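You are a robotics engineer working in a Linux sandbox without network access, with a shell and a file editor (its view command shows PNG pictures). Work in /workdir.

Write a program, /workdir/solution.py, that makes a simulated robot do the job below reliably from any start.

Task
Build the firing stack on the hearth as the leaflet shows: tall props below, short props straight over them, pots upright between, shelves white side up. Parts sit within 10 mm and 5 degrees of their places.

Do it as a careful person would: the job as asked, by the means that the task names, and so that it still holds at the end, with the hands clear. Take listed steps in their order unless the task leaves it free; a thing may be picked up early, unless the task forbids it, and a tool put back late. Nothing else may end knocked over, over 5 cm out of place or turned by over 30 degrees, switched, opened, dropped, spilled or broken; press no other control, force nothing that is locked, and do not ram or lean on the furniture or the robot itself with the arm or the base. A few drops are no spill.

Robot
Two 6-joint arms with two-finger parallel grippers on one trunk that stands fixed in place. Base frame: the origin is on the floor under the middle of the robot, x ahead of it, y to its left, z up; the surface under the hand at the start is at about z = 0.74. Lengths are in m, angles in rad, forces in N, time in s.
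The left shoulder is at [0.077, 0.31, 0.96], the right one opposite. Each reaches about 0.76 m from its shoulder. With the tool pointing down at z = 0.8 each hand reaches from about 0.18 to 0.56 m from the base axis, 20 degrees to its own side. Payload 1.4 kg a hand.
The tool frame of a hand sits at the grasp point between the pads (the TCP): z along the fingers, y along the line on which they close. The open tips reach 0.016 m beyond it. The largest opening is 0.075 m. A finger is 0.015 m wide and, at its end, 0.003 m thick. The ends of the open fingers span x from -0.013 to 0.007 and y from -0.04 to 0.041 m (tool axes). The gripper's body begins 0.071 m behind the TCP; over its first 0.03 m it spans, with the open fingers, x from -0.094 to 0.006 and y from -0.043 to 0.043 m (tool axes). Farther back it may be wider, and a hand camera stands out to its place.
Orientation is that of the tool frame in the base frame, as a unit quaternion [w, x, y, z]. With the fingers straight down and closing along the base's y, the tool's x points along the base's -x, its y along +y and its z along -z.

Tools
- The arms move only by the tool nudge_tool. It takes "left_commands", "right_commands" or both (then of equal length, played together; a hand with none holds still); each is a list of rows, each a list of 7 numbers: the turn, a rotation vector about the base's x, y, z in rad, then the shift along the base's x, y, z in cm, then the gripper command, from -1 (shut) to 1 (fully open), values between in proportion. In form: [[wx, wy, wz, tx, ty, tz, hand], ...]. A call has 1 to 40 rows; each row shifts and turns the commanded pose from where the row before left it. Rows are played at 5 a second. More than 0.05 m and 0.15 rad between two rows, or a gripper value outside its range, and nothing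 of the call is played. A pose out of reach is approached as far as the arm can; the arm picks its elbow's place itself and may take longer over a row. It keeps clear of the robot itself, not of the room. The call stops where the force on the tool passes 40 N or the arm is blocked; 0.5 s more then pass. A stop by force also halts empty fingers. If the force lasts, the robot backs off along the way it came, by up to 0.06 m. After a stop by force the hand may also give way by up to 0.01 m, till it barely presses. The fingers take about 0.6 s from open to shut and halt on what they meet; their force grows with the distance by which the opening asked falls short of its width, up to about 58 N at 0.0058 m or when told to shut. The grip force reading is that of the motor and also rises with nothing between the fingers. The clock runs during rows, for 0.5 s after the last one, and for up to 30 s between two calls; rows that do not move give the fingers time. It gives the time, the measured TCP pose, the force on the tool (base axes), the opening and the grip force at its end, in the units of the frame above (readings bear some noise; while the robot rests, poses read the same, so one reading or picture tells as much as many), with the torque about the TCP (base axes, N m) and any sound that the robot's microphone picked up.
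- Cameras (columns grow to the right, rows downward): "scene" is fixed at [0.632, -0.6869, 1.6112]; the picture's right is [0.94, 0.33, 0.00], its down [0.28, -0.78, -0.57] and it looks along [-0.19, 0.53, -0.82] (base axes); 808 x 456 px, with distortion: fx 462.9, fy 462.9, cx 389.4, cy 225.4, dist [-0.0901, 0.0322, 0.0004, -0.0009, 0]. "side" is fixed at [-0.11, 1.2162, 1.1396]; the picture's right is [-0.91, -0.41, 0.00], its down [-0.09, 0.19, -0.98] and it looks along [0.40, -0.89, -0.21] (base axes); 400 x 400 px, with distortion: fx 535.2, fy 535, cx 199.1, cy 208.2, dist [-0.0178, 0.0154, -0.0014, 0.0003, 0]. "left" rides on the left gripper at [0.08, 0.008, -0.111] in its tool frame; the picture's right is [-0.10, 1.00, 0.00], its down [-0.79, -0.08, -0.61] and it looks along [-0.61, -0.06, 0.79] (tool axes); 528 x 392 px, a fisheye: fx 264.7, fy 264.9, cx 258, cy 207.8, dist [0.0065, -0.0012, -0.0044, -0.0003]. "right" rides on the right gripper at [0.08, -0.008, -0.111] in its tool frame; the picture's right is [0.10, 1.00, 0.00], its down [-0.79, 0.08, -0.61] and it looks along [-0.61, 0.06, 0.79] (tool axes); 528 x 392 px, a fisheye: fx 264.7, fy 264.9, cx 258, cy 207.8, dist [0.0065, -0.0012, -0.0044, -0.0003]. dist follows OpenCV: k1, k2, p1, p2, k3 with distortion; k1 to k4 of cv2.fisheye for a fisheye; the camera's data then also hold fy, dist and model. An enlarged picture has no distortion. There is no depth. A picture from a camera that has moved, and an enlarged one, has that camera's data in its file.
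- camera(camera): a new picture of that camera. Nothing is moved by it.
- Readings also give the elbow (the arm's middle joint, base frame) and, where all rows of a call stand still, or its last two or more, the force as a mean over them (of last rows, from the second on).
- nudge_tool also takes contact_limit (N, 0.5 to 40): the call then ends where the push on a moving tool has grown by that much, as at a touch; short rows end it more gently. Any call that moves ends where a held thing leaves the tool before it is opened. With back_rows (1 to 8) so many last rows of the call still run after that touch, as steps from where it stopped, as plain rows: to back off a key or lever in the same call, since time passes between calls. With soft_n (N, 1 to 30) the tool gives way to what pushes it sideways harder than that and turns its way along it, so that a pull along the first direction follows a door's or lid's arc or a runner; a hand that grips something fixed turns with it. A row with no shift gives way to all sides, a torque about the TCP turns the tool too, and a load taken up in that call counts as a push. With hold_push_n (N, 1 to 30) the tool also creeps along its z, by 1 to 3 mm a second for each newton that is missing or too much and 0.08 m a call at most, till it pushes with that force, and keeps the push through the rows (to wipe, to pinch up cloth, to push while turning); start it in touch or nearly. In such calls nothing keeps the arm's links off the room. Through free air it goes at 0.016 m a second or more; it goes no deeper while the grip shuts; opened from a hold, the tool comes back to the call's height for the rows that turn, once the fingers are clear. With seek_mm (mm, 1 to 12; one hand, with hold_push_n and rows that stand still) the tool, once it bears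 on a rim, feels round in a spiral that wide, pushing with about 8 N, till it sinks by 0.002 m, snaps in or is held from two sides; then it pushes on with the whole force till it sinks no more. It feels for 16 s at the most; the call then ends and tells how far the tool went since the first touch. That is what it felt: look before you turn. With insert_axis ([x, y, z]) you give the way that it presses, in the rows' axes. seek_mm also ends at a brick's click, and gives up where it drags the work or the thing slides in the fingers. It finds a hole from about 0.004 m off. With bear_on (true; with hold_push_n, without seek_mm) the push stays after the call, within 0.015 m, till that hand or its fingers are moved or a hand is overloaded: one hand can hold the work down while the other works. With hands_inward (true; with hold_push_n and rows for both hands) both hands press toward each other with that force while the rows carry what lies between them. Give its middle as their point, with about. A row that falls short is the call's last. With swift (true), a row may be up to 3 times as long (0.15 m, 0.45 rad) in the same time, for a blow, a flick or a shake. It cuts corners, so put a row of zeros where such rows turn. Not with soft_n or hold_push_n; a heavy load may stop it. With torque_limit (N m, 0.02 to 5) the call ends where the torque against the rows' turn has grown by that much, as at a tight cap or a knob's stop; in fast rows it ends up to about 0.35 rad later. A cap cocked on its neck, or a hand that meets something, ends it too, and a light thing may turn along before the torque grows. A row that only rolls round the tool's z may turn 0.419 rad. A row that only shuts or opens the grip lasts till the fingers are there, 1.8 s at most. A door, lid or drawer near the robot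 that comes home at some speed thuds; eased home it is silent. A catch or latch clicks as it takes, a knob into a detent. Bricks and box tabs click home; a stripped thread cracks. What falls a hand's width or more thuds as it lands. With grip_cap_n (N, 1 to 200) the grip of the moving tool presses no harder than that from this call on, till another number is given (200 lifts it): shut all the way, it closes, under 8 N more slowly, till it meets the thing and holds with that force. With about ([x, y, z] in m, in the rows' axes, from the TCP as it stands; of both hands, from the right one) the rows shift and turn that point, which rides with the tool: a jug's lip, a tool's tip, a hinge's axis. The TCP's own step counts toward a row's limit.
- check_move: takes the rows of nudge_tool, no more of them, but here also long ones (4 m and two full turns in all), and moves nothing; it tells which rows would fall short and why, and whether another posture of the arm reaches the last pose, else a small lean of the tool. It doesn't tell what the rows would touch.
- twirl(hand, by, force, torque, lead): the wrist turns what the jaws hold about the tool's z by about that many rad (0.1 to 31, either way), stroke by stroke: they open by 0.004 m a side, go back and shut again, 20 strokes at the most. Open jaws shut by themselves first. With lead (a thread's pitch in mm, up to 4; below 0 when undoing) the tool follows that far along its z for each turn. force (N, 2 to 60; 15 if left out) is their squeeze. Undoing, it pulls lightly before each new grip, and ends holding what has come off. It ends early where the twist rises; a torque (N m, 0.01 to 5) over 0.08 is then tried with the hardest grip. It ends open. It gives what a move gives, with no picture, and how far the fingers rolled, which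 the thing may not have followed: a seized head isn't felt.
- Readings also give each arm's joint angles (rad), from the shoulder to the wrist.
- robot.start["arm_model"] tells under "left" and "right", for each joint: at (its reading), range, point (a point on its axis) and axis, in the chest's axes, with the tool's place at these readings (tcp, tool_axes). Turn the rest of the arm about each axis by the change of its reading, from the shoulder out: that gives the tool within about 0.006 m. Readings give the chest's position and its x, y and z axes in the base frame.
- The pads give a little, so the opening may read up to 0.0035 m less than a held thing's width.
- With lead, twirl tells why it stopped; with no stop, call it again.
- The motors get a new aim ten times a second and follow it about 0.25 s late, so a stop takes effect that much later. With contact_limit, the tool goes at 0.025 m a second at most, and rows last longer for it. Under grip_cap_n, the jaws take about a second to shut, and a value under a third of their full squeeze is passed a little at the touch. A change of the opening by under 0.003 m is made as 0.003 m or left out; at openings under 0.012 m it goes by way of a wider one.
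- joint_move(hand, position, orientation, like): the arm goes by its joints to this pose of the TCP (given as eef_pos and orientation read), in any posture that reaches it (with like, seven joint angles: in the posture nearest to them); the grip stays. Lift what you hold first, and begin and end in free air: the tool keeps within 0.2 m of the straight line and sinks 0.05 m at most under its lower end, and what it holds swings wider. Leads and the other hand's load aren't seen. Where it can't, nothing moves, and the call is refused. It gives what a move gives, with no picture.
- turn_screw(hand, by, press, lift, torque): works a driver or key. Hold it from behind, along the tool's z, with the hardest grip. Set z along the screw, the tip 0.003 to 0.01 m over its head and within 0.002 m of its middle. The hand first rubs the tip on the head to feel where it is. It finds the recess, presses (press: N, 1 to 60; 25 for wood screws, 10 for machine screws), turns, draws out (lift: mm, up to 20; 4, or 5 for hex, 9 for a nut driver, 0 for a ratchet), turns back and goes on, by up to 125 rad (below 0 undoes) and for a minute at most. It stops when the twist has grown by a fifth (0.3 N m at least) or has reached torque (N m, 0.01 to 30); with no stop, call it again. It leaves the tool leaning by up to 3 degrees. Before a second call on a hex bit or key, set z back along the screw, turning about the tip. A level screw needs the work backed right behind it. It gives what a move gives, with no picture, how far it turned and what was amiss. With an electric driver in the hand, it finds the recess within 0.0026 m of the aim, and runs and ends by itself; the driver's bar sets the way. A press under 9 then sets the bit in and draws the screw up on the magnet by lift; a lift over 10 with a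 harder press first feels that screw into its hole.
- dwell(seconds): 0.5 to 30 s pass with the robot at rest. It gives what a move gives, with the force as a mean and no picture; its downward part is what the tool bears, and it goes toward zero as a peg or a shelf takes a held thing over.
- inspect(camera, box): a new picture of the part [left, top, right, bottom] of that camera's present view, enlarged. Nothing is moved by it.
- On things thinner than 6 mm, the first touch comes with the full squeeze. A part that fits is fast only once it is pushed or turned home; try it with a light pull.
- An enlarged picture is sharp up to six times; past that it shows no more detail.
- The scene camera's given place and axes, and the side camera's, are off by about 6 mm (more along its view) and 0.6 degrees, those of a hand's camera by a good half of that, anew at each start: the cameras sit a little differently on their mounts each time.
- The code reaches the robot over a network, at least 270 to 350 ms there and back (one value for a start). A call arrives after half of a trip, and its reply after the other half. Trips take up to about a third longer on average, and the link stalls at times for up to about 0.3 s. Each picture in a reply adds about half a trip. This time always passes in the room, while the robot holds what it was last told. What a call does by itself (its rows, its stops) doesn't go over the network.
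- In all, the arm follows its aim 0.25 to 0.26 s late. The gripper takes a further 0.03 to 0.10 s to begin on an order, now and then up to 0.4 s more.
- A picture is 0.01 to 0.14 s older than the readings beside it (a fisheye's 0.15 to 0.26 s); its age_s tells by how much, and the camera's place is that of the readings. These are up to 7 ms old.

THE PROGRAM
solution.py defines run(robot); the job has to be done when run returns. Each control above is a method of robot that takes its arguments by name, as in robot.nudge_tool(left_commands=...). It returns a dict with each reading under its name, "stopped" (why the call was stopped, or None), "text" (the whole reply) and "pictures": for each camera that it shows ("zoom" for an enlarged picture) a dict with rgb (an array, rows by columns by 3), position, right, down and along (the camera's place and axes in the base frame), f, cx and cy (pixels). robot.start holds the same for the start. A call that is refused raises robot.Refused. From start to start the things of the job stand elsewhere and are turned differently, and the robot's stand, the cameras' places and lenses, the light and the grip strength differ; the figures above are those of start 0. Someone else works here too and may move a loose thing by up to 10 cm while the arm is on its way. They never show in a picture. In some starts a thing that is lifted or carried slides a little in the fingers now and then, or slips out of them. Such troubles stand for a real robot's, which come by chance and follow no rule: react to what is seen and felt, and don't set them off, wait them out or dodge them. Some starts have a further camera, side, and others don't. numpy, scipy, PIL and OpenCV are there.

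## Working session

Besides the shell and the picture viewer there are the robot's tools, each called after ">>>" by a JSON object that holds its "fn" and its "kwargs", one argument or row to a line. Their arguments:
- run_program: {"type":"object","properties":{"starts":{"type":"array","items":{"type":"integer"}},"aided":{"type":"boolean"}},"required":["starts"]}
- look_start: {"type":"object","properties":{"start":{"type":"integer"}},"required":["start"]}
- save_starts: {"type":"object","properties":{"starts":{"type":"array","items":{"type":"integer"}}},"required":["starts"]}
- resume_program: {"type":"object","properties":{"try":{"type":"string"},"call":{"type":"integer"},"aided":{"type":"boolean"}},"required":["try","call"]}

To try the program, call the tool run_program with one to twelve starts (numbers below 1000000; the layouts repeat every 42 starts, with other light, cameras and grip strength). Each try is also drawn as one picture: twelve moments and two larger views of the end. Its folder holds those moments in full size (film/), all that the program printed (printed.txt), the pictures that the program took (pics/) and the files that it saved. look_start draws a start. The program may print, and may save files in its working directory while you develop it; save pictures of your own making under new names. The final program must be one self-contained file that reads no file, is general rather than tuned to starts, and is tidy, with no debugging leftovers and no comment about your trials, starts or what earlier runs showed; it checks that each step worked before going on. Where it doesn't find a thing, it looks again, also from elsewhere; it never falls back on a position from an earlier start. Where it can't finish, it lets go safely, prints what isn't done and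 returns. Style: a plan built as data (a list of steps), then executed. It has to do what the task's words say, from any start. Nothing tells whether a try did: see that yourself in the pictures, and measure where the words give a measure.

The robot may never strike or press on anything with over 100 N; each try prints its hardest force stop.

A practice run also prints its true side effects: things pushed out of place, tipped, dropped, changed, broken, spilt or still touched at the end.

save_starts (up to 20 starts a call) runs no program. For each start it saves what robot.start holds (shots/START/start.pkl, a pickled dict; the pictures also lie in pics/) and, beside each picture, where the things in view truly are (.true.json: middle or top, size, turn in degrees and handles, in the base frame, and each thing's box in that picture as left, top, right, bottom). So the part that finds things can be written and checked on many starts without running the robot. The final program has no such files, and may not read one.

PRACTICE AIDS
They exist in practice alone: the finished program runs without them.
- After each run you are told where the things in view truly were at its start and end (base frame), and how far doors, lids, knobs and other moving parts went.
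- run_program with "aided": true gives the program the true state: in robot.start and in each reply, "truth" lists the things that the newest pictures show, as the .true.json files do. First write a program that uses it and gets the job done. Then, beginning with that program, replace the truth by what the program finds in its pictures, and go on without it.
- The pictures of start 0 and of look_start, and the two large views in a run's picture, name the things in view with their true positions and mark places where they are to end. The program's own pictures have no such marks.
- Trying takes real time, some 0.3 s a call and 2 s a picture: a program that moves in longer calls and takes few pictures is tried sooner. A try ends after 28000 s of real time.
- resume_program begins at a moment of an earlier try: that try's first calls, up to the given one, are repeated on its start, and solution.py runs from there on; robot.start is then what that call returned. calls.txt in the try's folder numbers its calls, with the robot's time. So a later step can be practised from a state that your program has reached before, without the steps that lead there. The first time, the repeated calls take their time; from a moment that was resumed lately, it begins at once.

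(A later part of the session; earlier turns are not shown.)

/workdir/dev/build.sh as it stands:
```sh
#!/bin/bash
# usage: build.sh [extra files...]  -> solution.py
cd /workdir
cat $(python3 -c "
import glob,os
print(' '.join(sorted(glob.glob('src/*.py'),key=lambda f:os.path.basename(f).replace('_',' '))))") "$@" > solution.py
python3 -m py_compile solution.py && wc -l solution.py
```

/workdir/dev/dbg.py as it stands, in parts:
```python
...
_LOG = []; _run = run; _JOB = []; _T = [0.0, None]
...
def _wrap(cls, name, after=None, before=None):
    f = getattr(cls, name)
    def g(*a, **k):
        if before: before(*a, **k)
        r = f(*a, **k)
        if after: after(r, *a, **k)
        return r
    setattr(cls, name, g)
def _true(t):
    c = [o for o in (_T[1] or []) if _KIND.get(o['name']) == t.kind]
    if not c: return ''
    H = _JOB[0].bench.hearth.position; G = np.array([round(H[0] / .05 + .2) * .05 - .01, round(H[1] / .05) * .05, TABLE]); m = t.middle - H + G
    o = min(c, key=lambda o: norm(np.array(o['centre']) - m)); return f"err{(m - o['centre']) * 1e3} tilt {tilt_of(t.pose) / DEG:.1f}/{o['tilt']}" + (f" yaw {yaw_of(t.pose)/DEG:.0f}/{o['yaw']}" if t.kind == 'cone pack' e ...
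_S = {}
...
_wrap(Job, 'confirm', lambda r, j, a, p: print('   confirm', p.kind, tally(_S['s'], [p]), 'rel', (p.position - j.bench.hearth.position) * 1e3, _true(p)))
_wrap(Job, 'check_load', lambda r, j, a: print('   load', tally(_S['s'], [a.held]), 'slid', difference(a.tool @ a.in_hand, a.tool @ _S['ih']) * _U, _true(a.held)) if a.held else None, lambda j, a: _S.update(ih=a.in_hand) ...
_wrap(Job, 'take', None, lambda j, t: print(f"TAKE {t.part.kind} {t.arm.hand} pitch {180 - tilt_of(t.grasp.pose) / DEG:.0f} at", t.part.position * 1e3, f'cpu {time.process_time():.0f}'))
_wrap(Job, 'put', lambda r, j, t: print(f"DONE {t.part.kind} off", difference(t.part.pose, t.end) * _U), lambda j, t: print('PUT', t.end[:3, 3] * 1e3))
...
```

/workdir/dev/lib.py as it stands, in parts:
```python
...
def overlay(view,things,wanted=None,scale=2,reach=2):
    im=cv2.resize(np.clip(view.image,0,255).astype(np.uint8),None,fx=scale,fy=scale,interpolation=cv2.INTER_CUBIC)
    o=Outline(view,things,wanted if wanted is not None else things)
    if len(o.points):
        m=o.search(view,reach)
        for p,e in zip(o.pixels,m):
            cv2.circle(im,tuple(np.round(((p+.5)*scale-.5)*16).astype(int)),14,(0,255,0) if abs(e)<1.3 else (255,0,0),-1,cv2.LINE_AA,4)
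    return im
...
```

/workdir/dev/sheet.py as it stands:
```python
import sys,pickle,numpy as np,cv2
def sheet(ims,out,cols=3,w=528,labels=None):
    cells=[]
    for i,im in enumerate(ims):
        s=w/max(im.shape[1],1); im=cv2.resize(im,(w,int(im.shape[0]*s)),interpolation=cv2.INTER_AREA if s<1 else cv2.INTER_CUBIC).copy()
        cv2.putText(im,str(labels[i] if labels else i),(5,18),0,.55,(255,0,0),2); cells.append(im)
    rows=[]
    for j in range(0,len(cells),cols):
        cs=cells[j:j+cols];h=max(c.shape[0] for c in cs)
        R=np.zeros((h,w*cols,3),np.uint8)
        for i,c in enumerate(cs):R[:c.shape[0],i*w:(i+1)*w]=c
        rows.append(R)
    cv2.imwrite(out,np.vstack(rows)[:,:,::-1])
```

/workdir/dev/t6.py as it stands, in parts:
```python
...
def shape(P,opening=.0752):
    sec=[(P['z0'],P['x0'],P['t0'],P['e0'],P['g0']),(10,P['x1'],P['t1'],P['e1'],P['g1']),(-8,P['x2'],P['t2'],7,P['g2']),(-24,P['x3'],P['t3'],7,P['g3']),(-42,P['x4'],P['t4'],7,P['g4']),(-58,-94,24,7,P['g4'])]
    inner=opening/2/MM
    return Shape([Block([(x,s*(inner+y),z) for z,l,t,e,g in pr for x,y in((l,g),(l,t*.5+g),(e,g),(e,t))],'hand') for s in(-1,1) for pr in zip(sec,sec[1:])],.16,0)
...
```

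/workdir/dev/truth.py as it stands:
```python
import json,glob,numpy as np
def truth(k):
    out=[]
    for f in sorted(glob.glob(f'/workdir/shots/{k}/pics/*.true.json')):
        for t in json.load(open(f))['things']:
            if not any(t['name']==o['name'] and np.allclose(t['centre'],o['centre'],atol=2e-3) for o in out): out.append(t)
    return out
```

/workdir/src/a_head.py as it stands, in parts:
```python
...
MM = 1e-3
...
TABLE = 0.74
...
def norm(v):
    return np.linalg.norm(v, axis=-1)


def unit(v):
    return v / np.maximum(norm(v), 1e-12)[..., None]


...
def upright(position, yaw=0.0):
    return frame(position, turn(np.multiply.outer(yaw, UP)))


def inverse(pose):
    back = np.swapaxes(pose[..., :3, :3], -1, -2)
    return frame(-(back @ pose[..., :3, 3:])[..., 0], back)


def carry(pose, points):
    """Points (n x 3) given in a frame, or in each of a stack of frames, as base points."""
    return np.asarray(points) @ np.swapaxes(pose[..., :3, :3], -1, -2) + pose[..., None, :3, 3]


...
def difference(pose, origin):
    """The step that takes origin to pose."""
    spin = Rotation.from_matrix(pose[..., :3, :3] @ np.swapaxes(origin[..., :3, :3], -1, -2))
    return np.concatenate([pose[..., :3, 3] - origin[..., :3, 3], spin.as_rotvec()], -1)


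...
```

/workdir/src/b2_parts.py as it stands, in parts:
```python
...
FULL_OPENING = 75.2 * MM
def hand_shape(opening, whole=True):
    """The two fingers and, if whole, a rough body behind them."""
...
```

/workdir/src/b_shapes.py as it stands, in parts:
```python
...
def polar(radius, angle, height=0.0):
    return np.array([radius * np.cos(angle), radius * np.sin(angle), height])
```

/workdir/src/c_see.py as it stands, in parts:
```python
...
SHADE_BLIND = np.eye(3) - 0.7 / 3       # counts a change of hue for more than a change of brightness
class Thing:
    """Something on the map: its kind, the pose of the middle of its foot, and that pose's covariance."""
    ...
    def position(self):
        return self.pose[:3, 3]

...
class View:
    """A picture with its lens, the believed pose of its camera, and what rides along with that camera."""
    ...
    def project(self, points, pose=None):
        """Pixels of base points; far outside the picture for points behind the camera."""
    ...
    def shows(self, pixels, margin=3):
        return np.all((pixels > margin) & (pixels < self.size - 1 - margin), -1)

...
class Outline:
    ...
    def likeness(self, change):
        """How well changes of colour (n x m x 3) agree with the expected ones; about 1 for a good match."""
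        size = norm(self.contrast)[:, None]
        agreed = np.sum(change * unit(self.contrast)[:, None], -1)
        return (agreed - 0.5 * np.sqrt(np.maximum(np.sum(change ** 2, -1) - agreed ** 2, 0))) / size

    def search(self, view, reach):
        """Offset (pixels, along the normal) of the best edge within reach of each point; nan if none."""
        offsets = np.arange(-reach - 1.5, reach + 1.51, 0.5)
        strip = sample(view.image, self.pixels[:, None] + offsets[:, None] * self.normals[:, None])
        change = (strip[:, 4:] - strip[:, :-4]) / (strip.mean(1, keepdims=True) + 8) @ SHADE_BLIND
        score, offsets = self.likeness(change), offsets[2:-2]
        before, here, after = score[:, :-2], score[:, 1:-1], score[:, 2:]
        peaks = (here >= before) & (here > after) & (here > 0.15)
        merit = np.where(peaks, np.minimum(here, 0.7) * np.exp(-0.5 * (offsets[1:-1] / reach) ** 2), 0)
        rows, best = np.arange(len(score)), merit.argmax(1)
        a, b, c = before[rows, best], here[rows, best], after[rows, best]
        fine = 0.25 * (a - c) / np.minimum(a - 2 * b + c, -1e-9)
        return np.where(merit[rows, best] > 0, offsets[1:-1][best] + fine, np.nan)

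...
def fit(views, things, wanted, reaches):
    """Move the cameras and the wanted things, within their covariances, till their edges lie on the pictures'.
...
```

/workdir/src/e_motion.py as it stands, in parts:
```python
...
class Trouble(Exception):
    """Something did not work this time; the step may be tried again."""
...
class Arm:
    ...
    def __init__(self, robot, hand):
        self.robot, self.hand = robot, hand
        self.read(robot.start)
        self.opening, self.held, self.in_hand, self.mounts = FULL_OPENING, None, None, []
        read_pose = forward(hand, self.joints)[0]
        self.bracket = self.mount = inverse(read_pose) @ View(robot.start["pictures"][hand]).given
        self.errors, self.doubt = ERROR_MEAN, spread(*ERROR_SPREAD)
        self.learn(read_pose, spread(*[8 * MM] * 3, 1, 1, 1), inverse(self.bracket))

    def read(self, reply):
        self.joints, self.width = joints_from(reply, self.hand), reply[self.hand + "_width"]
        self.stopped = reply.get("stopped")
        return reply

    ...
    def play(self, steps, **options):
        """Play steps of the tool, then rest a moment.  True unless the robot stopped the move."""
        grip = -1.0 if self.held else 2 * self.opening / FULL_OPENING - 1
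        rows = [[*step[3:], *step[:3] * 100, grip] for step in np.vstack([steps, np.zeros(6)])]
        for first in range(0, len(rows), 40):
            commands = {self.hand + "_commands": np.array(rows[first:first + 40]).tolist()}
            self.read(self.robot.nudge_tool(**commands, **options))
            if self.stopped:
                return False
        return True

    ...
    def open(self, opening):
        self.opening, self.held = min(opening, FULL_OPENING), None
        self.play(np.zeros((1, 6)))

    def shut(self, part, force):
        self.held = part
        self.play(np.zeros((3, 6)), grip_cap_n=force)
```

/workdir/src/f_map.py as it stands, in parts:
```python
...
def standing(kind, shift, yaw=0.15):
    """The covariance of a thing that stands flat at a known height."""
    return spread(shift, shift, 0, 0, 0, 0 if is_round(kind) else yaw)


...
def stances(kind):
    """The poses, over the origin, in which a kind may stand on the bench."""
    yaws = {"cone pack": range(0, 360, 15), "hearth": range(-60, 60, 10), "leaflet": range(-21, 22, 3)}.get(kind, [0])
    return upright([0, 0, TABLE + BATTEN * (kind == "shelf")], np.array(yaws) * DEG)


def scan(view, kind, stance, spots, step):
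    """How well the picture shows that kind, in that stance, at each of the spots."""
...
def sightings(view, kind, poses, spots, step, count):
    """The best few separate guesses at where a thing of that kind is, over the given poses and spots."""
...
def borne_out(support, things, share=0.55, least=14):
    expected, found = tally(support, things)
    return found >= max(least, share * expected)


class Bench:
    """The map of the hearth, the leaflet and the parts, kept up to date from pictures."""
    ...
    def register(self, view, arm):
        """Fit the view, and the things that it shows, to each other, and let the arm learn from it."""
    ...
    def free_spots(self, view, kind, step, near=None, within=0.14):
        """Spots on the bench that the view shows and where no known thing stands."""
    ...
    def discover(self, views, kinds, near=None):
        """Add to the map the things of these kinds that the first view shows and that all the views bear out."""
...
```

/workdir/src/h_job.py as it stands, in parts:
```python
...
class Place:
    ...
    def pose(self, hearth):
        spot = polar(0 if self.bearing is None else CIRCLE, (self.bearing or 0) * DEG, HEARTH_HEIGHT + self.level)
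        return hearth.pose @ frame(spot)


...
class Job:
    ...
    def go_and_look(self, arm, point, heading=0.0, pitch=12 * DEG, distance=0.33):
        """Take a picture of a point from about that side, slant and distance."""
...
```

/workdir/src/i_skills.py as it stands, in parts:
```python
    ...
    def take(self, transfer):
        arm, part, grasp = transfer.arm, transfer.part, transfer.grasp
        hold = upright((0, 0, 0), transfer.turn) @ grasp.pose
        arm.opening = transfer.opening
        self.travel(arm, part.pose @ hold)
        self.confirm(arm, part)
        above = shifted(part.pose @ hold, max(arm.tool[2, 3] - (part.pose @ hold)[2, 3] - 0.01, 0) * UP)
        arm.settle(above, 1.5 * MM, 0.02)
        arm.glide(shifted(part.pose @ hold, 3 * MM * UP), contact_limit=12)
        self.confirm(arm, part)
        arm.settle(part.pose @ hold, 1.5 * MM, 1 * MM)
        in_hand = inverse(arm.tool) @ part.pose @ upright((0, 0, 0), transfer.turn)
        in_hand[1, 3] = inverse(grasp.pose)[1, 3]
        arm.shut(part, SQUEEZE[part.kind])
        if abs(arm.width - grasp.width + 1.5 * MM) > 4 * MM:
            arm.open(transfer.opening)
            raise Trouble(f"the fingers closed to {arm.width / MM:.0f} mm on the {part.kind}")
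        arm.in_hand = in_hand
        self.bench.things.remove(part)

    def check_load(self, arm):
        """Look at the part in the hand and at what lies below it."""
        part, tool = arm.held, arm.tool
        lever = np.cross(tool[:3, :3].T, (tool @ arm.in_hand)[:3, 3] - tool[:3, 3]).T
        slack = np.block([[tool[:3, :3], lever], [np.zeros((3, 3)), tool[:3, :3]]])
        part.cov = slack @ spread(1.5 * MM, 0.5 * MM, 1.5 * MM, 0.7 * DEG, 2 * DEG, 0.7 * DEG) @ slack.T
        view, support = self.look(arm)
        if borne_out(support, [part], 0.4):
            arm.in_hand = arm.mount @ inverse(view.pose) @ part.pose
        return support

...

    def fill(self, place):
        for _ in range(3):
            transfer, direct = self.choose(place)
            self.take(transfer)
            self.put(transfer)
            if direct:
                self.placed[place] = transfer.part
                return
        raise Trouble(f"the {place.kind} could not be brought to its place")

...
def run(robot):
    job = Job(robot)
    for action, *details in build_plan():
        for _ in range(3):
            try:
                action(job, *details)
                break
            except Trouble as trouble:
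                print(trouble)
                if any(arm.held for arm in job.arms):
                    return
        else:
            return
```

```bash
cd /workdir; ls runs/011_start0 runs/011_start0/film; tail -5 runs/011_start0/calls.txt; python3 - <<'E'
import pickle
s,L=pickle.load(open('runs/011_start0/log.pkl','rb'))
for n,k,r in L[-3:]:
    print(n,{a:b for a,b in k.items()} if n!='view' else '', {a:b for a,b in (r or {}).items() if a not in('pictures','truth')})
E
```

```text
runs/011_start0:
calls.txt
film
film.png
log.pkl
pics
printed.txt
solution.py

runs/011_start0/film:
00_0s.png
01_16s.png
02_33s.png
03_38s.png
04_50s.png
05_63s.png
06_85s.png
07_101s.png
08_113s.png
09_119s.png
10_133s.png
11_144s.png
58 135.9 s camera
59 137.4 s nudge_tool
60 138.7 s nudge_tool
61 141.0 s nudge_tool
62 143.5 s nudge_tool
nudge_tool {'left_commands': [[0.0019130865870091763, 0.0012645225430931262, 0.0005514049903543675, 0.04028006270004325, 0.14042779678227063, -0.07309357264392302, 0.007978723404255428], [0.0, 0.0, 0.0, 0.0, 0.0, 0.0, 0.007978723404255428]]} {'stopped': None, 'time': 138.7, 'left_eef_pos': [0.3265, 0.0614, 0.8016], 'left_orientation': [0.066, 0.269, 0.961, -0.016], 'left_contact_force': [0.5, -0.5, 0.2], 'left_wrist_torque': [0.02, 0.04, -0.05], 'left_width': 0.038, 'left_finger_force': 0.1, 'left_joint angles': [0.723, 0.552, 0.0, 1.845, 0.613, 1.6, 0.175], 'left_elbow': [0.1791, 0.195, 1.185], 'right_eef_pos': [0.2421, -0.5265, 1.0129], 'right_orientation': [0.113, 0.43, 0.894, -0.057], 'right_contact_force': [0.0, -0.2, -0.3], 'right_wrist_torque': [-0.04, -0.02, 0.03], 'right_width': 0.0352, 'right_finger_force': 0.1, 'right_joint angles': [-0.892, 0.01, 0.0, 1.672, 1.206, 1.576, 0.003], 'right_elbow': [0.074, -0.318, 1.224], "left joints allow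 a turn about the tool's z of": [2.269, -1.92], 'chest position': [-0.0, 0.0, 0.96], 'chest axes': [[1.0, 0.0, 0.0], [0.0, 1.0, 0.0], [0.0, 0.0, 1.0]]}
nudge_tool {'left_commands': [[0.0, 0.0, 0.0, 0.0, 0.0, 0.0, -1.0], [0.0, 0.0, 0.0, 0.0, 0.0, 0.0, -1.0], [0.0, 0.0, 0.0, 0.0, 0.0, 0.0, -1.0], [0.0, 0.0, 0.0, 0.0, 0.0, 0.0, -1.0]], 'grip_cap_n': 25} {'stopped': None, 'time': 141.0, 'left_eef_pos': [0.326, 0.0626, 0.8002], 'left_orientation': [0.066, 0.269, 0.961, -0.014], 'left_contact_force': [-0.8, 0.4, 0.4], 'left_mean force': [-0.34, 0.35, 0.5], 'left_wrist_torque': [-0.03, -0.01, -0.01], 'left_width': 0.0244, 'left_finger_force': 22.0, 'left_joint angles': [0.721, 0.553, 0.0, 1.848, 0.609, 1.602, 0.173], 'left_elbow': [0.1791, 0.195, 1.185], 'right_eef_pos': [0.242, -0.5264, 1.0128], 'right_orientation': [0.113, 0.43, 0.894, -0.057], 'right_contact_force': [0.4, -0.7, 0.4], 'right_mean force': [0.8, -0.35, 0.33], 'right_wrist_torque': [-0.02, -0.03, 0.0], 'right_width': 0.0352, 'right_finger_force': 0.1, 'right_joint angles': [-0.892, 0.01, 0.0, 1.672, 1.206, 1.576, 0.003], 'right_elbow': [0.074, -0.318, 1.224], "left joints allow a turn about the tool's z of": [2.269, -1.92], 'chest position': [-0.0, 0.0, 0.96], 'chest axes': [[1.0, 0.0, 0.0], [0.0, 1.0, 0.0], [0.0, 0.0, 1.0]]}
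nudge_tool {'left_commands': [[-4.6118175799722234e-07, 6.751074974579019e-06, 3.044654195575497e-08, 0.011168815933554344, -0.0007557461819490685, 0.7386505088473494, -1.0], [-3.290543004668665e-06, 1.4387842609096213e-05, 8.012363345725942e-08, 0.023379999665107398, 0.0020952410223498696, 1.8479368190456258, -1.0], [-5.883613755465273e-06, 1.6839227762051806e-05, 1.0476178322790057e-07, 0.027312186181516207, 0.005405723310028532, 2.4035013793939464, -1.0], [-7.5858414145261455e-06, 1.4861507374845057e-05, 1.0451561945266939e-07, 0.033612318375025874, -0.00014518538143798443, 2.401750905008637, -1.0], [-7.009164951663187e-06, 1.0064885719614552e-05, 8.012885780474292e-08, 0.02333832369147415, 0.002078163340489547, 1.848419431381676, -1.0], [-3.0842858969583843e-06, 3.6984950066907487e-06, 3.1966920707639096e-08, 0.007142903607526563, 0.00274491829145157, 0.7399064103231434, -1.0], [-0.0004596289675217035, 0.0002634918959005371, -6.534755267095855e-05, 0.8531736114015809, -0.2063386846285098, 0.09129612246772112, -1.0], [-0.0011713943513197978, 0.0005424693697073153, -0.00016248834139188166, 2.0603134285611335, -0.3970003801503877, 0.14769285892110018, -1.0], [-0.0015411908598065576, 0.0004717621537570744, -0.00020655844992055713, 2.493900538625798, -0.28228291598029476, 0.03929483240923126, -1.0], [-0.0014139311576034728, 0.00022739382110665098, -0.00018380012924012416, 2.100471463989778, -0.05815650035840489, -0.09030979993048804, -1.0], [-0.000626586082135196, 4.464525214839507e-05, -7.999653385334225e-05, 0.878794225614965, 0.02809204355939468, -0.07319941434674737, -1.0], [0.0, 0.0, 0.0, 0.0, 0.0, 0.0, -1.0]]} {'stopped': 'stopped in row 6 (left hand): the held thing left the tool; the commanded pose is now the measured one', 'time': 143.5, 'left_eef_pos': [0.3244,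 0.0637, 0.8943], 'left_orientation': [0.06, 0.267, 0.962, -0.013], 'left_contact_force': [2.0, -1.5, 0.7], 'left_wrist_torque': [0.03, -0.01, -0.06], 'left_width': 0.0, 'left_finger_force': 44.1, 'left_joint angles': [0.721, 0.408, 0.0, 1.658, 0.955, 1.599, 0.176], 'left_elbow': [0.154, 0.2169, 1.2021], 'right_eef_pos': [0.242, -0.5264, 1.0128], 'right_orientation': [0.113, 0.43, 0.894, -0.057], 'right_contact_force': [0.8, -0.1, 0.5], 'right_wrist_torque': [0.01, 0.01, 0.01], 'right_width': 0.0352, 'right_finger_force': 0.0, 'right_joint angles': [-0.892, 0.01, 0.0, 1.672, 1.206, 1.576, 0.003], 'right_elbow': [0.074, -0.318, 1.224], "left joints allow a turn about the tool's z of": [2.269, -1.92], 'chest position': [-0.0, 0.0, 0.96], 'chest axes': [[1.0, 0.0, 0.0], [0.0, 1.0, 0.0], [0.0, 0.0, 1.0]], 'stopped in row 6 (left hand)': 'the held thing left the tool; the commanded pose is now the measured one'}
```

View /workdir/runs/011_start0/film.png

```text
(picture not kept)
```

```bash
cd /workdir/dev; cat >> lib.py <<'E'

def load(run):
    p=glob.glob(f'/workdir/runs/{run}*/log.pkl')[0]
    return pickle.load(open(p,'rb'))
def looks(L):
    out=[];last=None
    for n,k,r in L:
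        if n in('camera','inspect'): last=r
        if n=='view': out.append((last,k))
    return out
def rebuild(last,k):
    v=View(list(last['pictures'].values())[0]);v.pose=k['pose']
    things=[Thing(a,b) for a,b in k['things']]
    v.riders=[Thing('hand',v.pose@inverse(k['mount']),shape=hand_shape(k['width']))]
    if k['held']: v.riders.append(Thing(*k['held']))
    return v,things
def save(name,im): cv2.imwrite('/workdir/pics/'+name,im[...,::-1])
E
cat > ov.py <<'E'
from lib import *
s,L=load(sys.argv[1]);K=looks(L)
ims=[]
for i in map(int,sys.argv[2:]):
    v,things=rebuild(*K[i])
    ims.append(overlay(v,things,[t for t in things]+v.riders[1:],scale=2))
while len(ims)%2 and len(ims)>1: ims.append(0*ims[0])
save('ov.png',np.vstack([np.hstack(ims[i:i+2]) for i in range(0,len(ims),2)]))
E
python3 ov.py 011 10 12 13 14
```

```text
Traceback (most recent call last):
  File "/workdir/dev/ov.py", line 1, in <module>
    from lib import *
  File "/workdir/dev/lib.py", line 6, in <module>
    exec(compile(open(_f).read(),_f,'exec'),globals())
         ~~~~~~~^^^^^^^^^^^^^^^^^^^^^^^^^^^
  File "/workdir/src/i_skills.py", line 4
    def confirm(self, arm, part):
IndentationError: unexpected indent
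```

View /workdir/pics/ov.png

```text
The path /workdir/pics/ov.png does not exist. Please provide a valid path.
```

```bash
cd /workdir/dev; cat ../src/h_job.py ../src/i_skills.py > /tmp/x.py; mv /tmp/x.py ../src/h_job.py; rm ../src/i_skills.py; python3 ov.py 011 10 12 13 14
```

```text
(no output)
```

View /workdir/pics/ov.png

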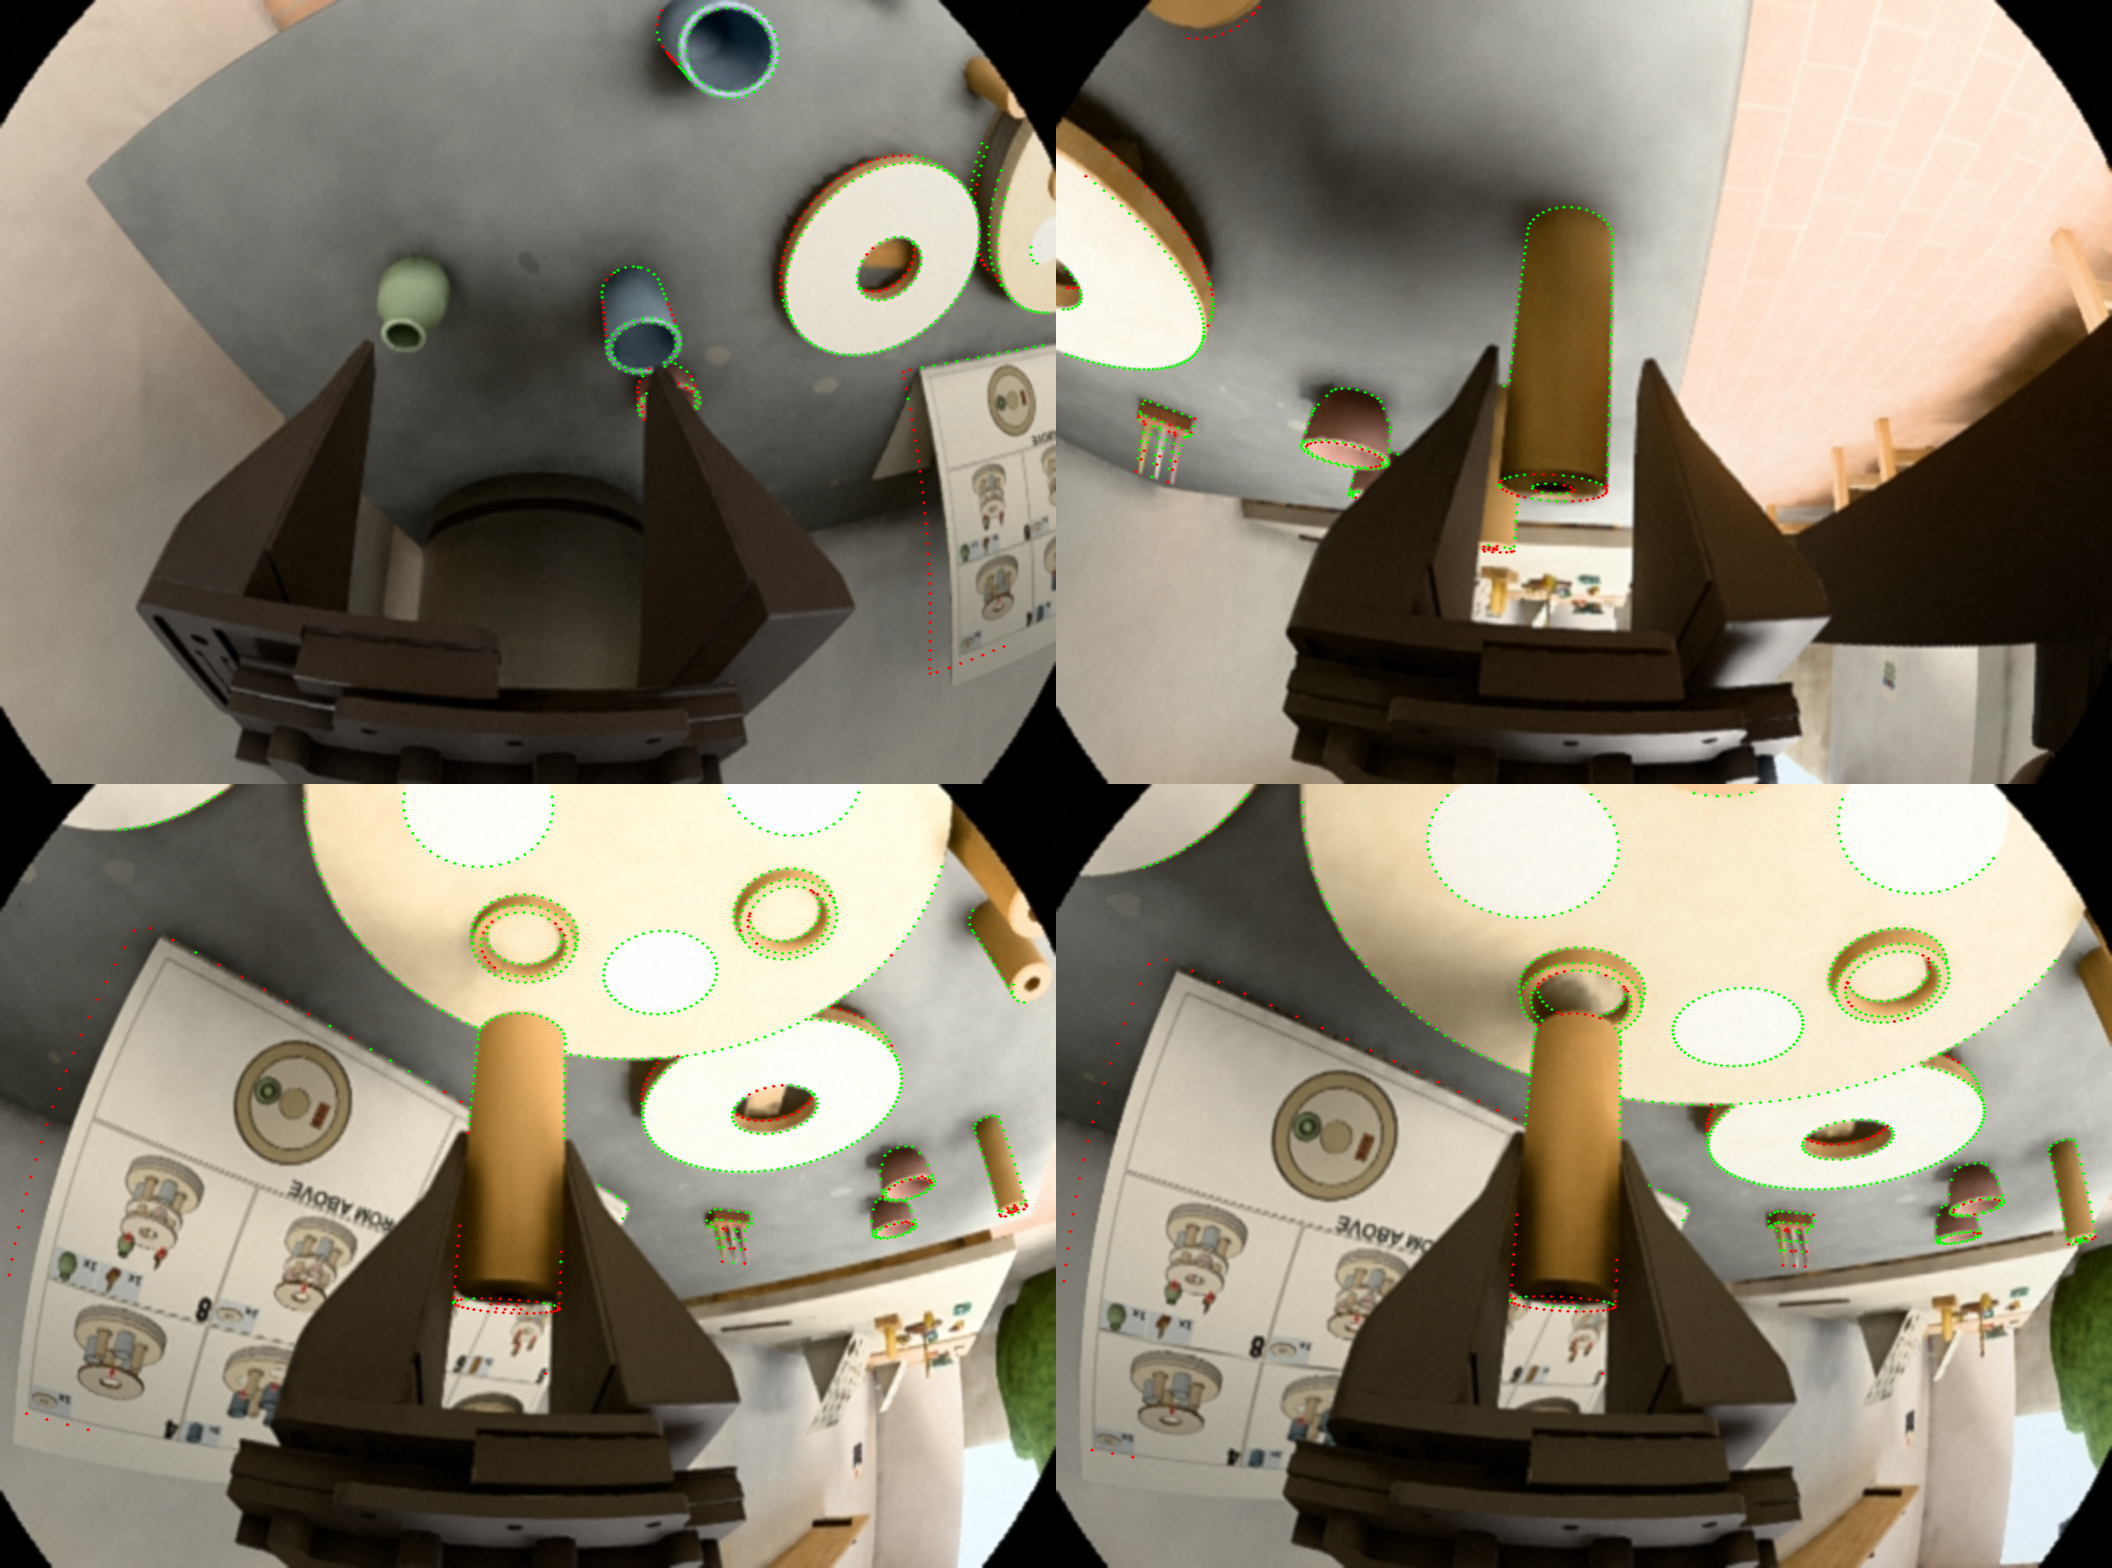

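```bash
cd /workdir/dev; cat > t20.py <<'E'
from lib import *
s,L=load('011');K=looks(L)
views=[rebuild(*K[i])[0] for i in range(10,0,-1)]
v,things=rebuild(*K[10])
b=Bench();b.things=things;b.hearth=things[0]
kind='vase'
sp=b.free_spots(views[0],kind,0.004)
print(len(sp),norm(sp[:,:2]-[0.403,-0.511]).min())
for g in sightings(views[0],kind,stances(kind),sp,0.004,3):
    print(g.position)
    su,_=fit(views[:1],things+[g],[g],[4,2]);print(g.position,su.values())
    g.cov=standing(kind,.003)
    su,_=fit(views,things+[g],[g],[3,2,2]);print(g.position,su.values())
g=Thing('vase',upright([.403,-.511,TABLE]),standing('vase',.01))
print(scan(views[0],'vase',stances('vase')[0],np.array([[.403,-.511,0]]),.004))
su,_=fit(views[:1],things+[g],[g],[4,2]);print(g.position,su.values())
im=overlay(views[0],things+[g],[g],scale=4);save('ov.png',im[400:850,600:1100])
E
python3 t20.py
```

```text
9516 0.0008629331400037953
[ 0.4026 -0.5118  0.74  ]
[ 0.4036 -0.5111  0.74  ] dict_values([(65, 42)])
[ 0.4039 -0.5109  0.74  ] dict_values([(65, 43), (27, 16), (37, 18), (27, 15)])
[0.3336]
[ 0.4036 -0.5111  0.74  ] dict_values([(65, 42)])
```

View /workdir/pics/ov.png

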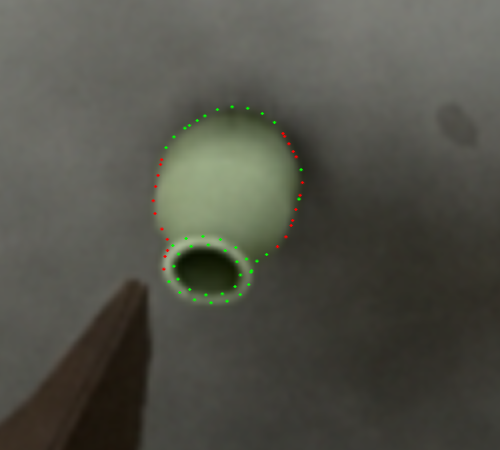

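```bash
cd /workdir/dev; cat t12.py; python3 - <<'E'
import re
p='/workdir/src/c_see.py';s=open(p).read()
old=s[s.index("        size = norm(self.contrast)[:, None]\n"):s.index("    def search(self")]
new='''        size, way = norm(self.contrast)[:, None], unit(self.contrast)[:, None]
        agreed = np.sum(change * way, -1)
        return (agreed - 0.5 * norm((change - agreed[..., None] * way) @ SHADE_BLIND)) / size

'''
open(p,'w').write(s.replace(old,new))
E
python3 t20.py
```

```text
from lib import *
H=np.load('hearths.npy')
for k in (0,9,10):
    log=pickle.load(open(f'../runs/008_start{k}/log.pkl','rb'));R=Replay(k);B=Bench();T=true_things(truth(k))
    for h in HANDS:
        A=Arm(R,h);D=[e for e in log if e[0]==h];views=[]
        for i,e in enumerate(D[:8]):
            R.next={**e[2],'pictures':{h:e[3]}};v=A.view();t0=time.time();p0=v.pose
            if B.hearth is None:
                B.find_hearth(v,A);print('hearth',B.hearth and (B.hearth.position-[H[k,1],H[k,2],TABLE],yaw_of(B.hearth.pose)/DEG),time.time()-t0)
                if B.hearth is None: continue
            s=B.register(v,A);t1=time.time()
            if not s: print('no reg');continue
            views.insert(0,v);new=B.discover(views,[kd for kd in STOCK if len(B.of_kind(kd))<STOCK[kd]])
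            G=upright([H[k,1],H[k,2],TABLE])@inverse(B.hearth.pose)
            def err(t):
                o=min(T,key=lambda o:norm(o.position-(G@t.pose)[:3,3]));return f"{t.kind}{'' if o.kind==t.kind else '!!'+o.kind} {norm(o.position-(G@t.pose)[:3,3])*1e3:.1f}"
            print(k,h,i,tally(s,B.things),(difference(v.pose,p0)*[1e3,1e3,1e3,57,57,57]).round(1),'%.1f %.1f'%(t1-t0,time.time()-t1),[err(t) for t in new])
    print(len(B.things),[err(t) for t in B.things[1:]])
9516 0.0008629331400037953
[ 0.4026 -0.5118  0.74  ]
[ 0.4036 -0.5113  0.74  ] dict_values([(65, 48)])
[ 0.4038 -0.511   0.74  ] dict_values([(65, 48), (26, 16), (37, 18), (27, 16)])
[0.4384]
[ 0.4037 -0.5113  0.74  ] dict_values([(65, 48)])
```

```bash
cd /workdir; python3 - <<'E'
p='/workdir/src/f_map.py';s=open(p).read()
s=s.replace("0.6, 25","0.55, 25");open(p,'w').write(s)
p='/workdir/src/e_motion.py';s=open(p).read()
s=s.replace('''            if self.stopped:
                return False
''','''            if self.held and self.width < self.grip - 6 * MM:
                self.held.pose, self.lost, self.held = self.tool @ self.in_hand, self.held, None
                raise Trouble(f"the {self.lost.kind} slipped out of the {self.hand} hand")
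            if self.stopped:
                return False
''')
s=s.replace("        self.opening, self.held, self.in_hand, self.mounts = FULL_OPENING, None, None, []\n","        self.opening, self.held, self.in_hand, self.mounts = FULL_OPENING, None, None, []\n        self.grip, self.lost = 0.0, None\n")
s=s.replace('''        self.held = part
        self.play(np.zeros((3, 6)), grip_cap_n=force)
''','''        self.held, self.grip = part, 0.0
        self.play(np.zeros((3, 6)), grip_cap_n=force)
        self.grip = self.width
''')
open(p,'w').write(s)
p='/workdir/src/h_job.py';s=open(p).read()
s=s.replace('''        arm.in_hand = in_hand
        self.bench.things.remove(part)
''','''        arm.in_hand = in_hand
        self.bench.things.remove(part)
        self.check_load(arm)
''')
s=s.replace('''        if borne_out(support, [part], 0.4):
            arm.in_hand = arm.mount @ inverse(view.pose) @ part.pose
''','''        if False and borne_out(support, [part], 0.4):
            arm.in_hand = arm.mount @ inverse(view.pose) @ part.pose
''')
s=s.replace('''    def fill(self, place):
''','''    def recover(self):
        for arm in self.arms:
            if arm.lost:
                part, arm.lost = arm.lost, None
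                arm.open(FULL_OPENING)
                for heading in (0, 0.8, -0.8):
                    view = self.go_and_look(arm, np.r_[part.position[:2], TABLE], heading, distance=0.25)
                    self.bench.register(view, arm)
                    self.bench.discover([view], [part.kind], near=part.position)

    def fill(self, place):
''')
s=s.replace('''                action(job, *details)
''','''                job.recover()
                action(job, *details)
''')
open(p,'w').write(s)
p='/workdir/dev/dbg.py';s=open(p).read()
s=s.replace("_wrap(Job, 'take', None","""def _zoom(r, j, a):
    if not a.held: return
    v = _S['v']; px = v.project(carry(a.tool @ a.in_hand, [polar(a.held.shape.radius, t, z) for t in np.arange(0, 6.3, .5) for z in (0, a.held.shape.height)]))
    px = px[v.shows(px)]; b = np.clip(np.r_[px.min(0) - 25, px.max(0) + 25], 0, np.r_[v.size, v.size] - 1)
    a.robot.inspect(camera=a.hand, box=b.astype(int).tolist())
    _LOG.append(('zoom', dict(in_hand=a.in_hand), None))
_wrap(Job, 'check_load', _zoom)
_wrap(Job, 'take', None""")
s=s.replace("'slid', difference(a.tool @ a.in_hand, a.tool @ _S['ih']) * _U, _true(a.held))","'slid', difference(a.held.pose, _S['v'].pose @ inverse(a.mount) @ _S['ih']) * _U, _true(a.held), 'prior', _true(Thing(a.held.kind, a.tool @ _S['ih'])))")
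s=s.replace("        if n=='view'","        if n=='view'")
open(p,'w').write(s)
E
dev/build.sh dev/dbg.py
```

```text
1458 solution.py
```

>>> {"fn": "run_program", "kwargs": {
  "starts": [1,2,5],
  "aided": true
}}

```text
start 1: the program ran to its end; ended at 775 s after 428 calls; force stops 0; side effects: none; picture: runs/012_start1/film.png
truly, at the start (base frame, m): tall kiln prop middle [0.471, 0.098, 0.777], turned -97.0 degrees; raw blue beaker middle [0.402, -0.052, 0.77], turned 4.0 degrees; tall kiln prop middle [0.419, 0.215, 0.777], turned -86.0 degrees; raw blue beaker middle [0.424, -0.338, 0.77], turned -122.0 degrees; tall kiln prop middle [0.516, 0.371, 0.777], turned -1.0 degrees; raw blue beaker middle [0.479, -0.516, 0.77], turned 144.0 degrees; kiln shelf middle [0.555, 0.225, 0.759], turned -90.0 degrees; short kiln prop middle [0.407, 0.061, 0.762], turned -124.0 degrees; raw pink bowl middle [0.658, 0.383, 0.756], turned -164.0 degrees; short kiln prop middle [0.412, -0.106, 0.762], turned 2.0 degrees; raw pink bowl middle [0.719, 0.25, 0.756], turned 173.0 degrees; short kiln prop middle [0.385, -0.173, 0.762], turned 42.0 degrees; raw pink bowl middle [0.407, -0.451, 0.756], turned 92.0 degrees; kiln shelf middle [0.584, -0.252, 0.759], turned -118.0 degrees; raw green vase middle [0.669, -0.084, 0.771], turned -77.0 degrees; cone pack middle [0.466, 0.412, 0.765], turned 54.0 degrees
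truly, at the end (base frame, m): tall kiln prop middle [0.594, 0.0, 0.817], turned -77.0 degrees; raw blue beaker middle [0.568, 0.046, 0.81], turned 13.0 degrees; tall kiln prop middle [0.512, -0.047, 0.817], turned -106.0 degrees; raw blue beaker middle [0.484, 0.002, 0.81], turned -21.0 degrees; tall kiln prop middle [0.513, 0.046, 0.817], turned -11.0 degrees; raw blue beaker middle [0.571, -0.044, 0.81], turned -173.0 degrees; kiln shelf middle [0.541, -0.002, 0.86], turned -121.0 degrees; short kiln prop middle [0.597, 0.0, 0.887], turned -114.0 degrees; raw pink bowl middle [0.567, 0.044, 0.881], turned 174.0 degrees; short kiln prop middle [0.514, 0.048, 0.887], turned 24.0 degrees; raw pink bowl middle [0.487, -0.002, 0.881], turned 171.0 degrees; short kiln prop middle [0.513, -0.046, 0.887], turned 52.0 degrees; raw pink bowl middle [0.568, -0.046, 0.881], turned 138.0 degrees; kiln shelf middle [0.542, 0.001, 0.915], turned -109.0 degrees; raw green vase middle [0.541, -0.053, 0.951], turned -109.0 degrees; cone pack middle [0.541, 0.053, 0.945], turned 0.0 degrees
                                                                                                                                                                                                                                                                                                                                                                                                                                                                                                                                                                                                                                                                                                                                                                                                                                                                                                                                                                                                                                                                                                                                                                                                                                                                                                                                                        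                                                                                                                                                                                                                                                                                                                                                                                                                                                                                                                                                                                                                                                                                                                                                                                                                                                                                                                                                                                                                                                                                                                                                                                                   
END calls 428 pics 156 placed 16 cpu 47

start 2: the program ran to its end; ended at 632 s after 352 calls; force stops 0; side effects: none; picture: runs/012_start2/film.png
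truly, at the start (base frame, m): tall kiln prop middle [0.323, 0.115, 0.777], turned -48.0 degrees; raw blue beaker middle [0.547, -0.302, 0.77], turned -14.0 degrees; tall kiln prop middle [0.322, 0.282, 0.777], turned -70.0 degrees; raw blue beaker middle [0.32, -0.219, 0.77], turned 178.0 degrees; tall kiln prop middle [0.301, 0.341, 0.777], turned -56.0 degrees; raw blue beaker middle [0.342, -0.349, 0.77], turned -166.0 degrees; kiln shelf middle [0.481, 0.243, 0.759], turned -97.0 degrees; short kiln prop middle [0.294, 0.188, 0.762], turned -81.0 degrees; raw pink bowl middle [0.426, 0.381, 0.756], turned -73.0 degrees; short kiln prop middle [0.291, -0.012, 0.762], turned -115.0 degrees; raw pink bowl middle [0.329, 0.47, 0.756], turned -174.0 degrees; short kiln prop middle [0.315, -0.094, 0.762], turned -113.0 degrees; raw pink bowl middle [0.502, -0.406, 0.756], turned 60.0 degrees; kiln shelf middle [0.447, -0.166, 0.759], turned -90.0 degrees; raw green vase middle [0.58, -0.187, 0.771], turned -15.0 degrees; cone pack middle [0.549, 0.414, 0.765], turned -150.0 degrees
truly, at the end (base frame, m): tall kiln prop middle [0.495, 0.049, 0.817], turned -38.0 degrees; raw blue beaker middle [0.469, 0.006, 0.81], turned 6.0 degrees; tall kiln prop middle [0.413, 0.002, 0.817], turned -60.0 degrees; raw blue beaker middle [0.47, 0.097, 0.81], turned -141.0 degrees; tall kiln prop middle [0.412, 0.097, 0.817], turned -95.0 degrees; raw blue beaker middle [0.385, 0.05, 0.81], turned -45.0 degrees; kiln shelf middle [0.443, 0.048, 0.86], turned -115.0 degrees; short kiln prop middle [0.413, 0.097, 0.887], turned -51.0 degrees; raw pink bowl middle [0.467, 0.096, 0.881], turned -112.0 degrees; short kiln prop middle [0.494, 0.051, 0.887], turned -75.0 degrees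; raw pink bowl middle [0.386, 0.048, 0.881], turned 76.0 degrees; short kiln prop middle [0.412, 0.003, 0.887], turned -124.0 degrees; raw pink bowl middle [0.468, 0.005, 0.881], turned 90.0 degrees; kiln shelf middle [0.438, 0.05, 0.915], turned -71.0 degrees; raw green vase middle [0.58, -0.187, 0.771], turned -15.0 degrees; cone pack middle [0.549, 0.414, 0.765], turned -150.0 degrees
                                                                                                                                                                                                                                                                                                                                                                                                                                                                                                                                                                                                                                                                                                                                                                                                                                                                                                                                                                                                                                                                                                                                                                                                                                                                                                                                                                                                                                                                                                                                                                                                                                                                                                                                                                                                                                                                                                                                                                                                                                                                                        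                                                                                                                                                                                                                                                                                                                                                                                                                                                                   
END calls 352 pics 138 placed 14 cpu 43

start 5: the program ran to its end; ended at 761 s after 435 calls; force stops 0; side effects: none; picture: runs/012_start5/film.png
truly, at the start (base frame, m): tall kiln prop middle [0.373, 0.081, 0.777], turned 124.0 degrees; raw blue beaker middle [0.572, -0.341, 0.77], turned -82.0 degrees; tall kiln prop middle [0.368, 0.209, 0.777], turned -91.0 degrees; raw blue beaker middle [0.513, -0.428, 0.77], turned -170.0 degrees; tall kiln prop middle [0.374, 0.346, 0.777], turned 77.0 degrees; raw blue beaker middle [0.387, -0.409, 0.77], turned 41.0 degrees; kiln shelf middle [0.523, 0.267, 0.759], turned -90.0 degrees; short kiln prop middle [0.342, 0.028, 0.762], turned -138.0 degrees; raw pink bowl middle [0.349, 0.463, 0.756], turned 157.0 degrees; short kiln prop middle [0.367, -0.048, 0.762], turned 87.0 degrees; raw pink bowl middle [0.725, 0.378, 0.756], turned -57.0 degrees; short kiln prop middle [0.341, -0.106, 0.762], turned -97.0 degrees; raw pink bowl middle [0.492, -0.339, 0.756], turned 176.0 degrees; kiln shelf middle [0.539, -0.162, 0.759], turned -111.0 degrees; raw green vase middle [0.382, -0.168, 0.771], turned 171.0 degrees; cone pack middle [0.505, 0.465, 0.765], turned -3.0 degrees
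truly, at the end (base frame, m): tall kiln prop middle [0.464, 0.097, 0.817], turned 114.0 degrees; raw blue beaker middle [0.519, 0.099, 0.81], turned -61.0 degrees; tall kiln prop middle [0.543, 0.05, 0.817], turned -101.0 degrees; raw blue beaker middle [0.518, 0.005, 0.81], turned -140.0 degrees; tall kiln prop middle [0.462, 0.003, 0.817], turned 27.0 degrees; raw blue beaker middle [0.436, 0.052, 0.81], turned 162.0 degrees; kiln shelf middle [0.489, 0.049, 0.86], turned -100.0 degrees; short kiln prop middle [0.546, 0.051, 0.887], turned -98.0 degrees; raw pink bowl middle [0.435, 0.047, 0.881], turned 38.0 degrees; raw pink bowl middle [0.52, 0.094, 0.881], turned -78.0 degrees; short kiln prop middle [0.462, 0.003, 0.887], turned -86.0 degrees; raw pink bowl middle [0.517, 0.004, 0.881], turned -163.0 degrees; kiln shelf middle [0.49, 0.051, 0.915], turned -111.0 degrees; raw green vase middle [0.488, -0.004, 0.951], turned -169.0 degrees; cone pack middle [0.49, 0.103, 0.945], turned 0.0 degrees
                                                                                                                                                                                                                                                                                                                                                                                                                                                                                                                                                                                                                                                                                                                                                                                                                                                                                                                                                                                                                                                                                                                                                                                                                                                                                                                                                                                                                                 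                                                                                                                                                                                                                                                                                                                                                                                                                                                                                                                                                                                                                                                                                                                                                                                                                                                                                                                                                                                                                                                                                                                          
END calls 435 pics 155 placed 16 cpu 48
```

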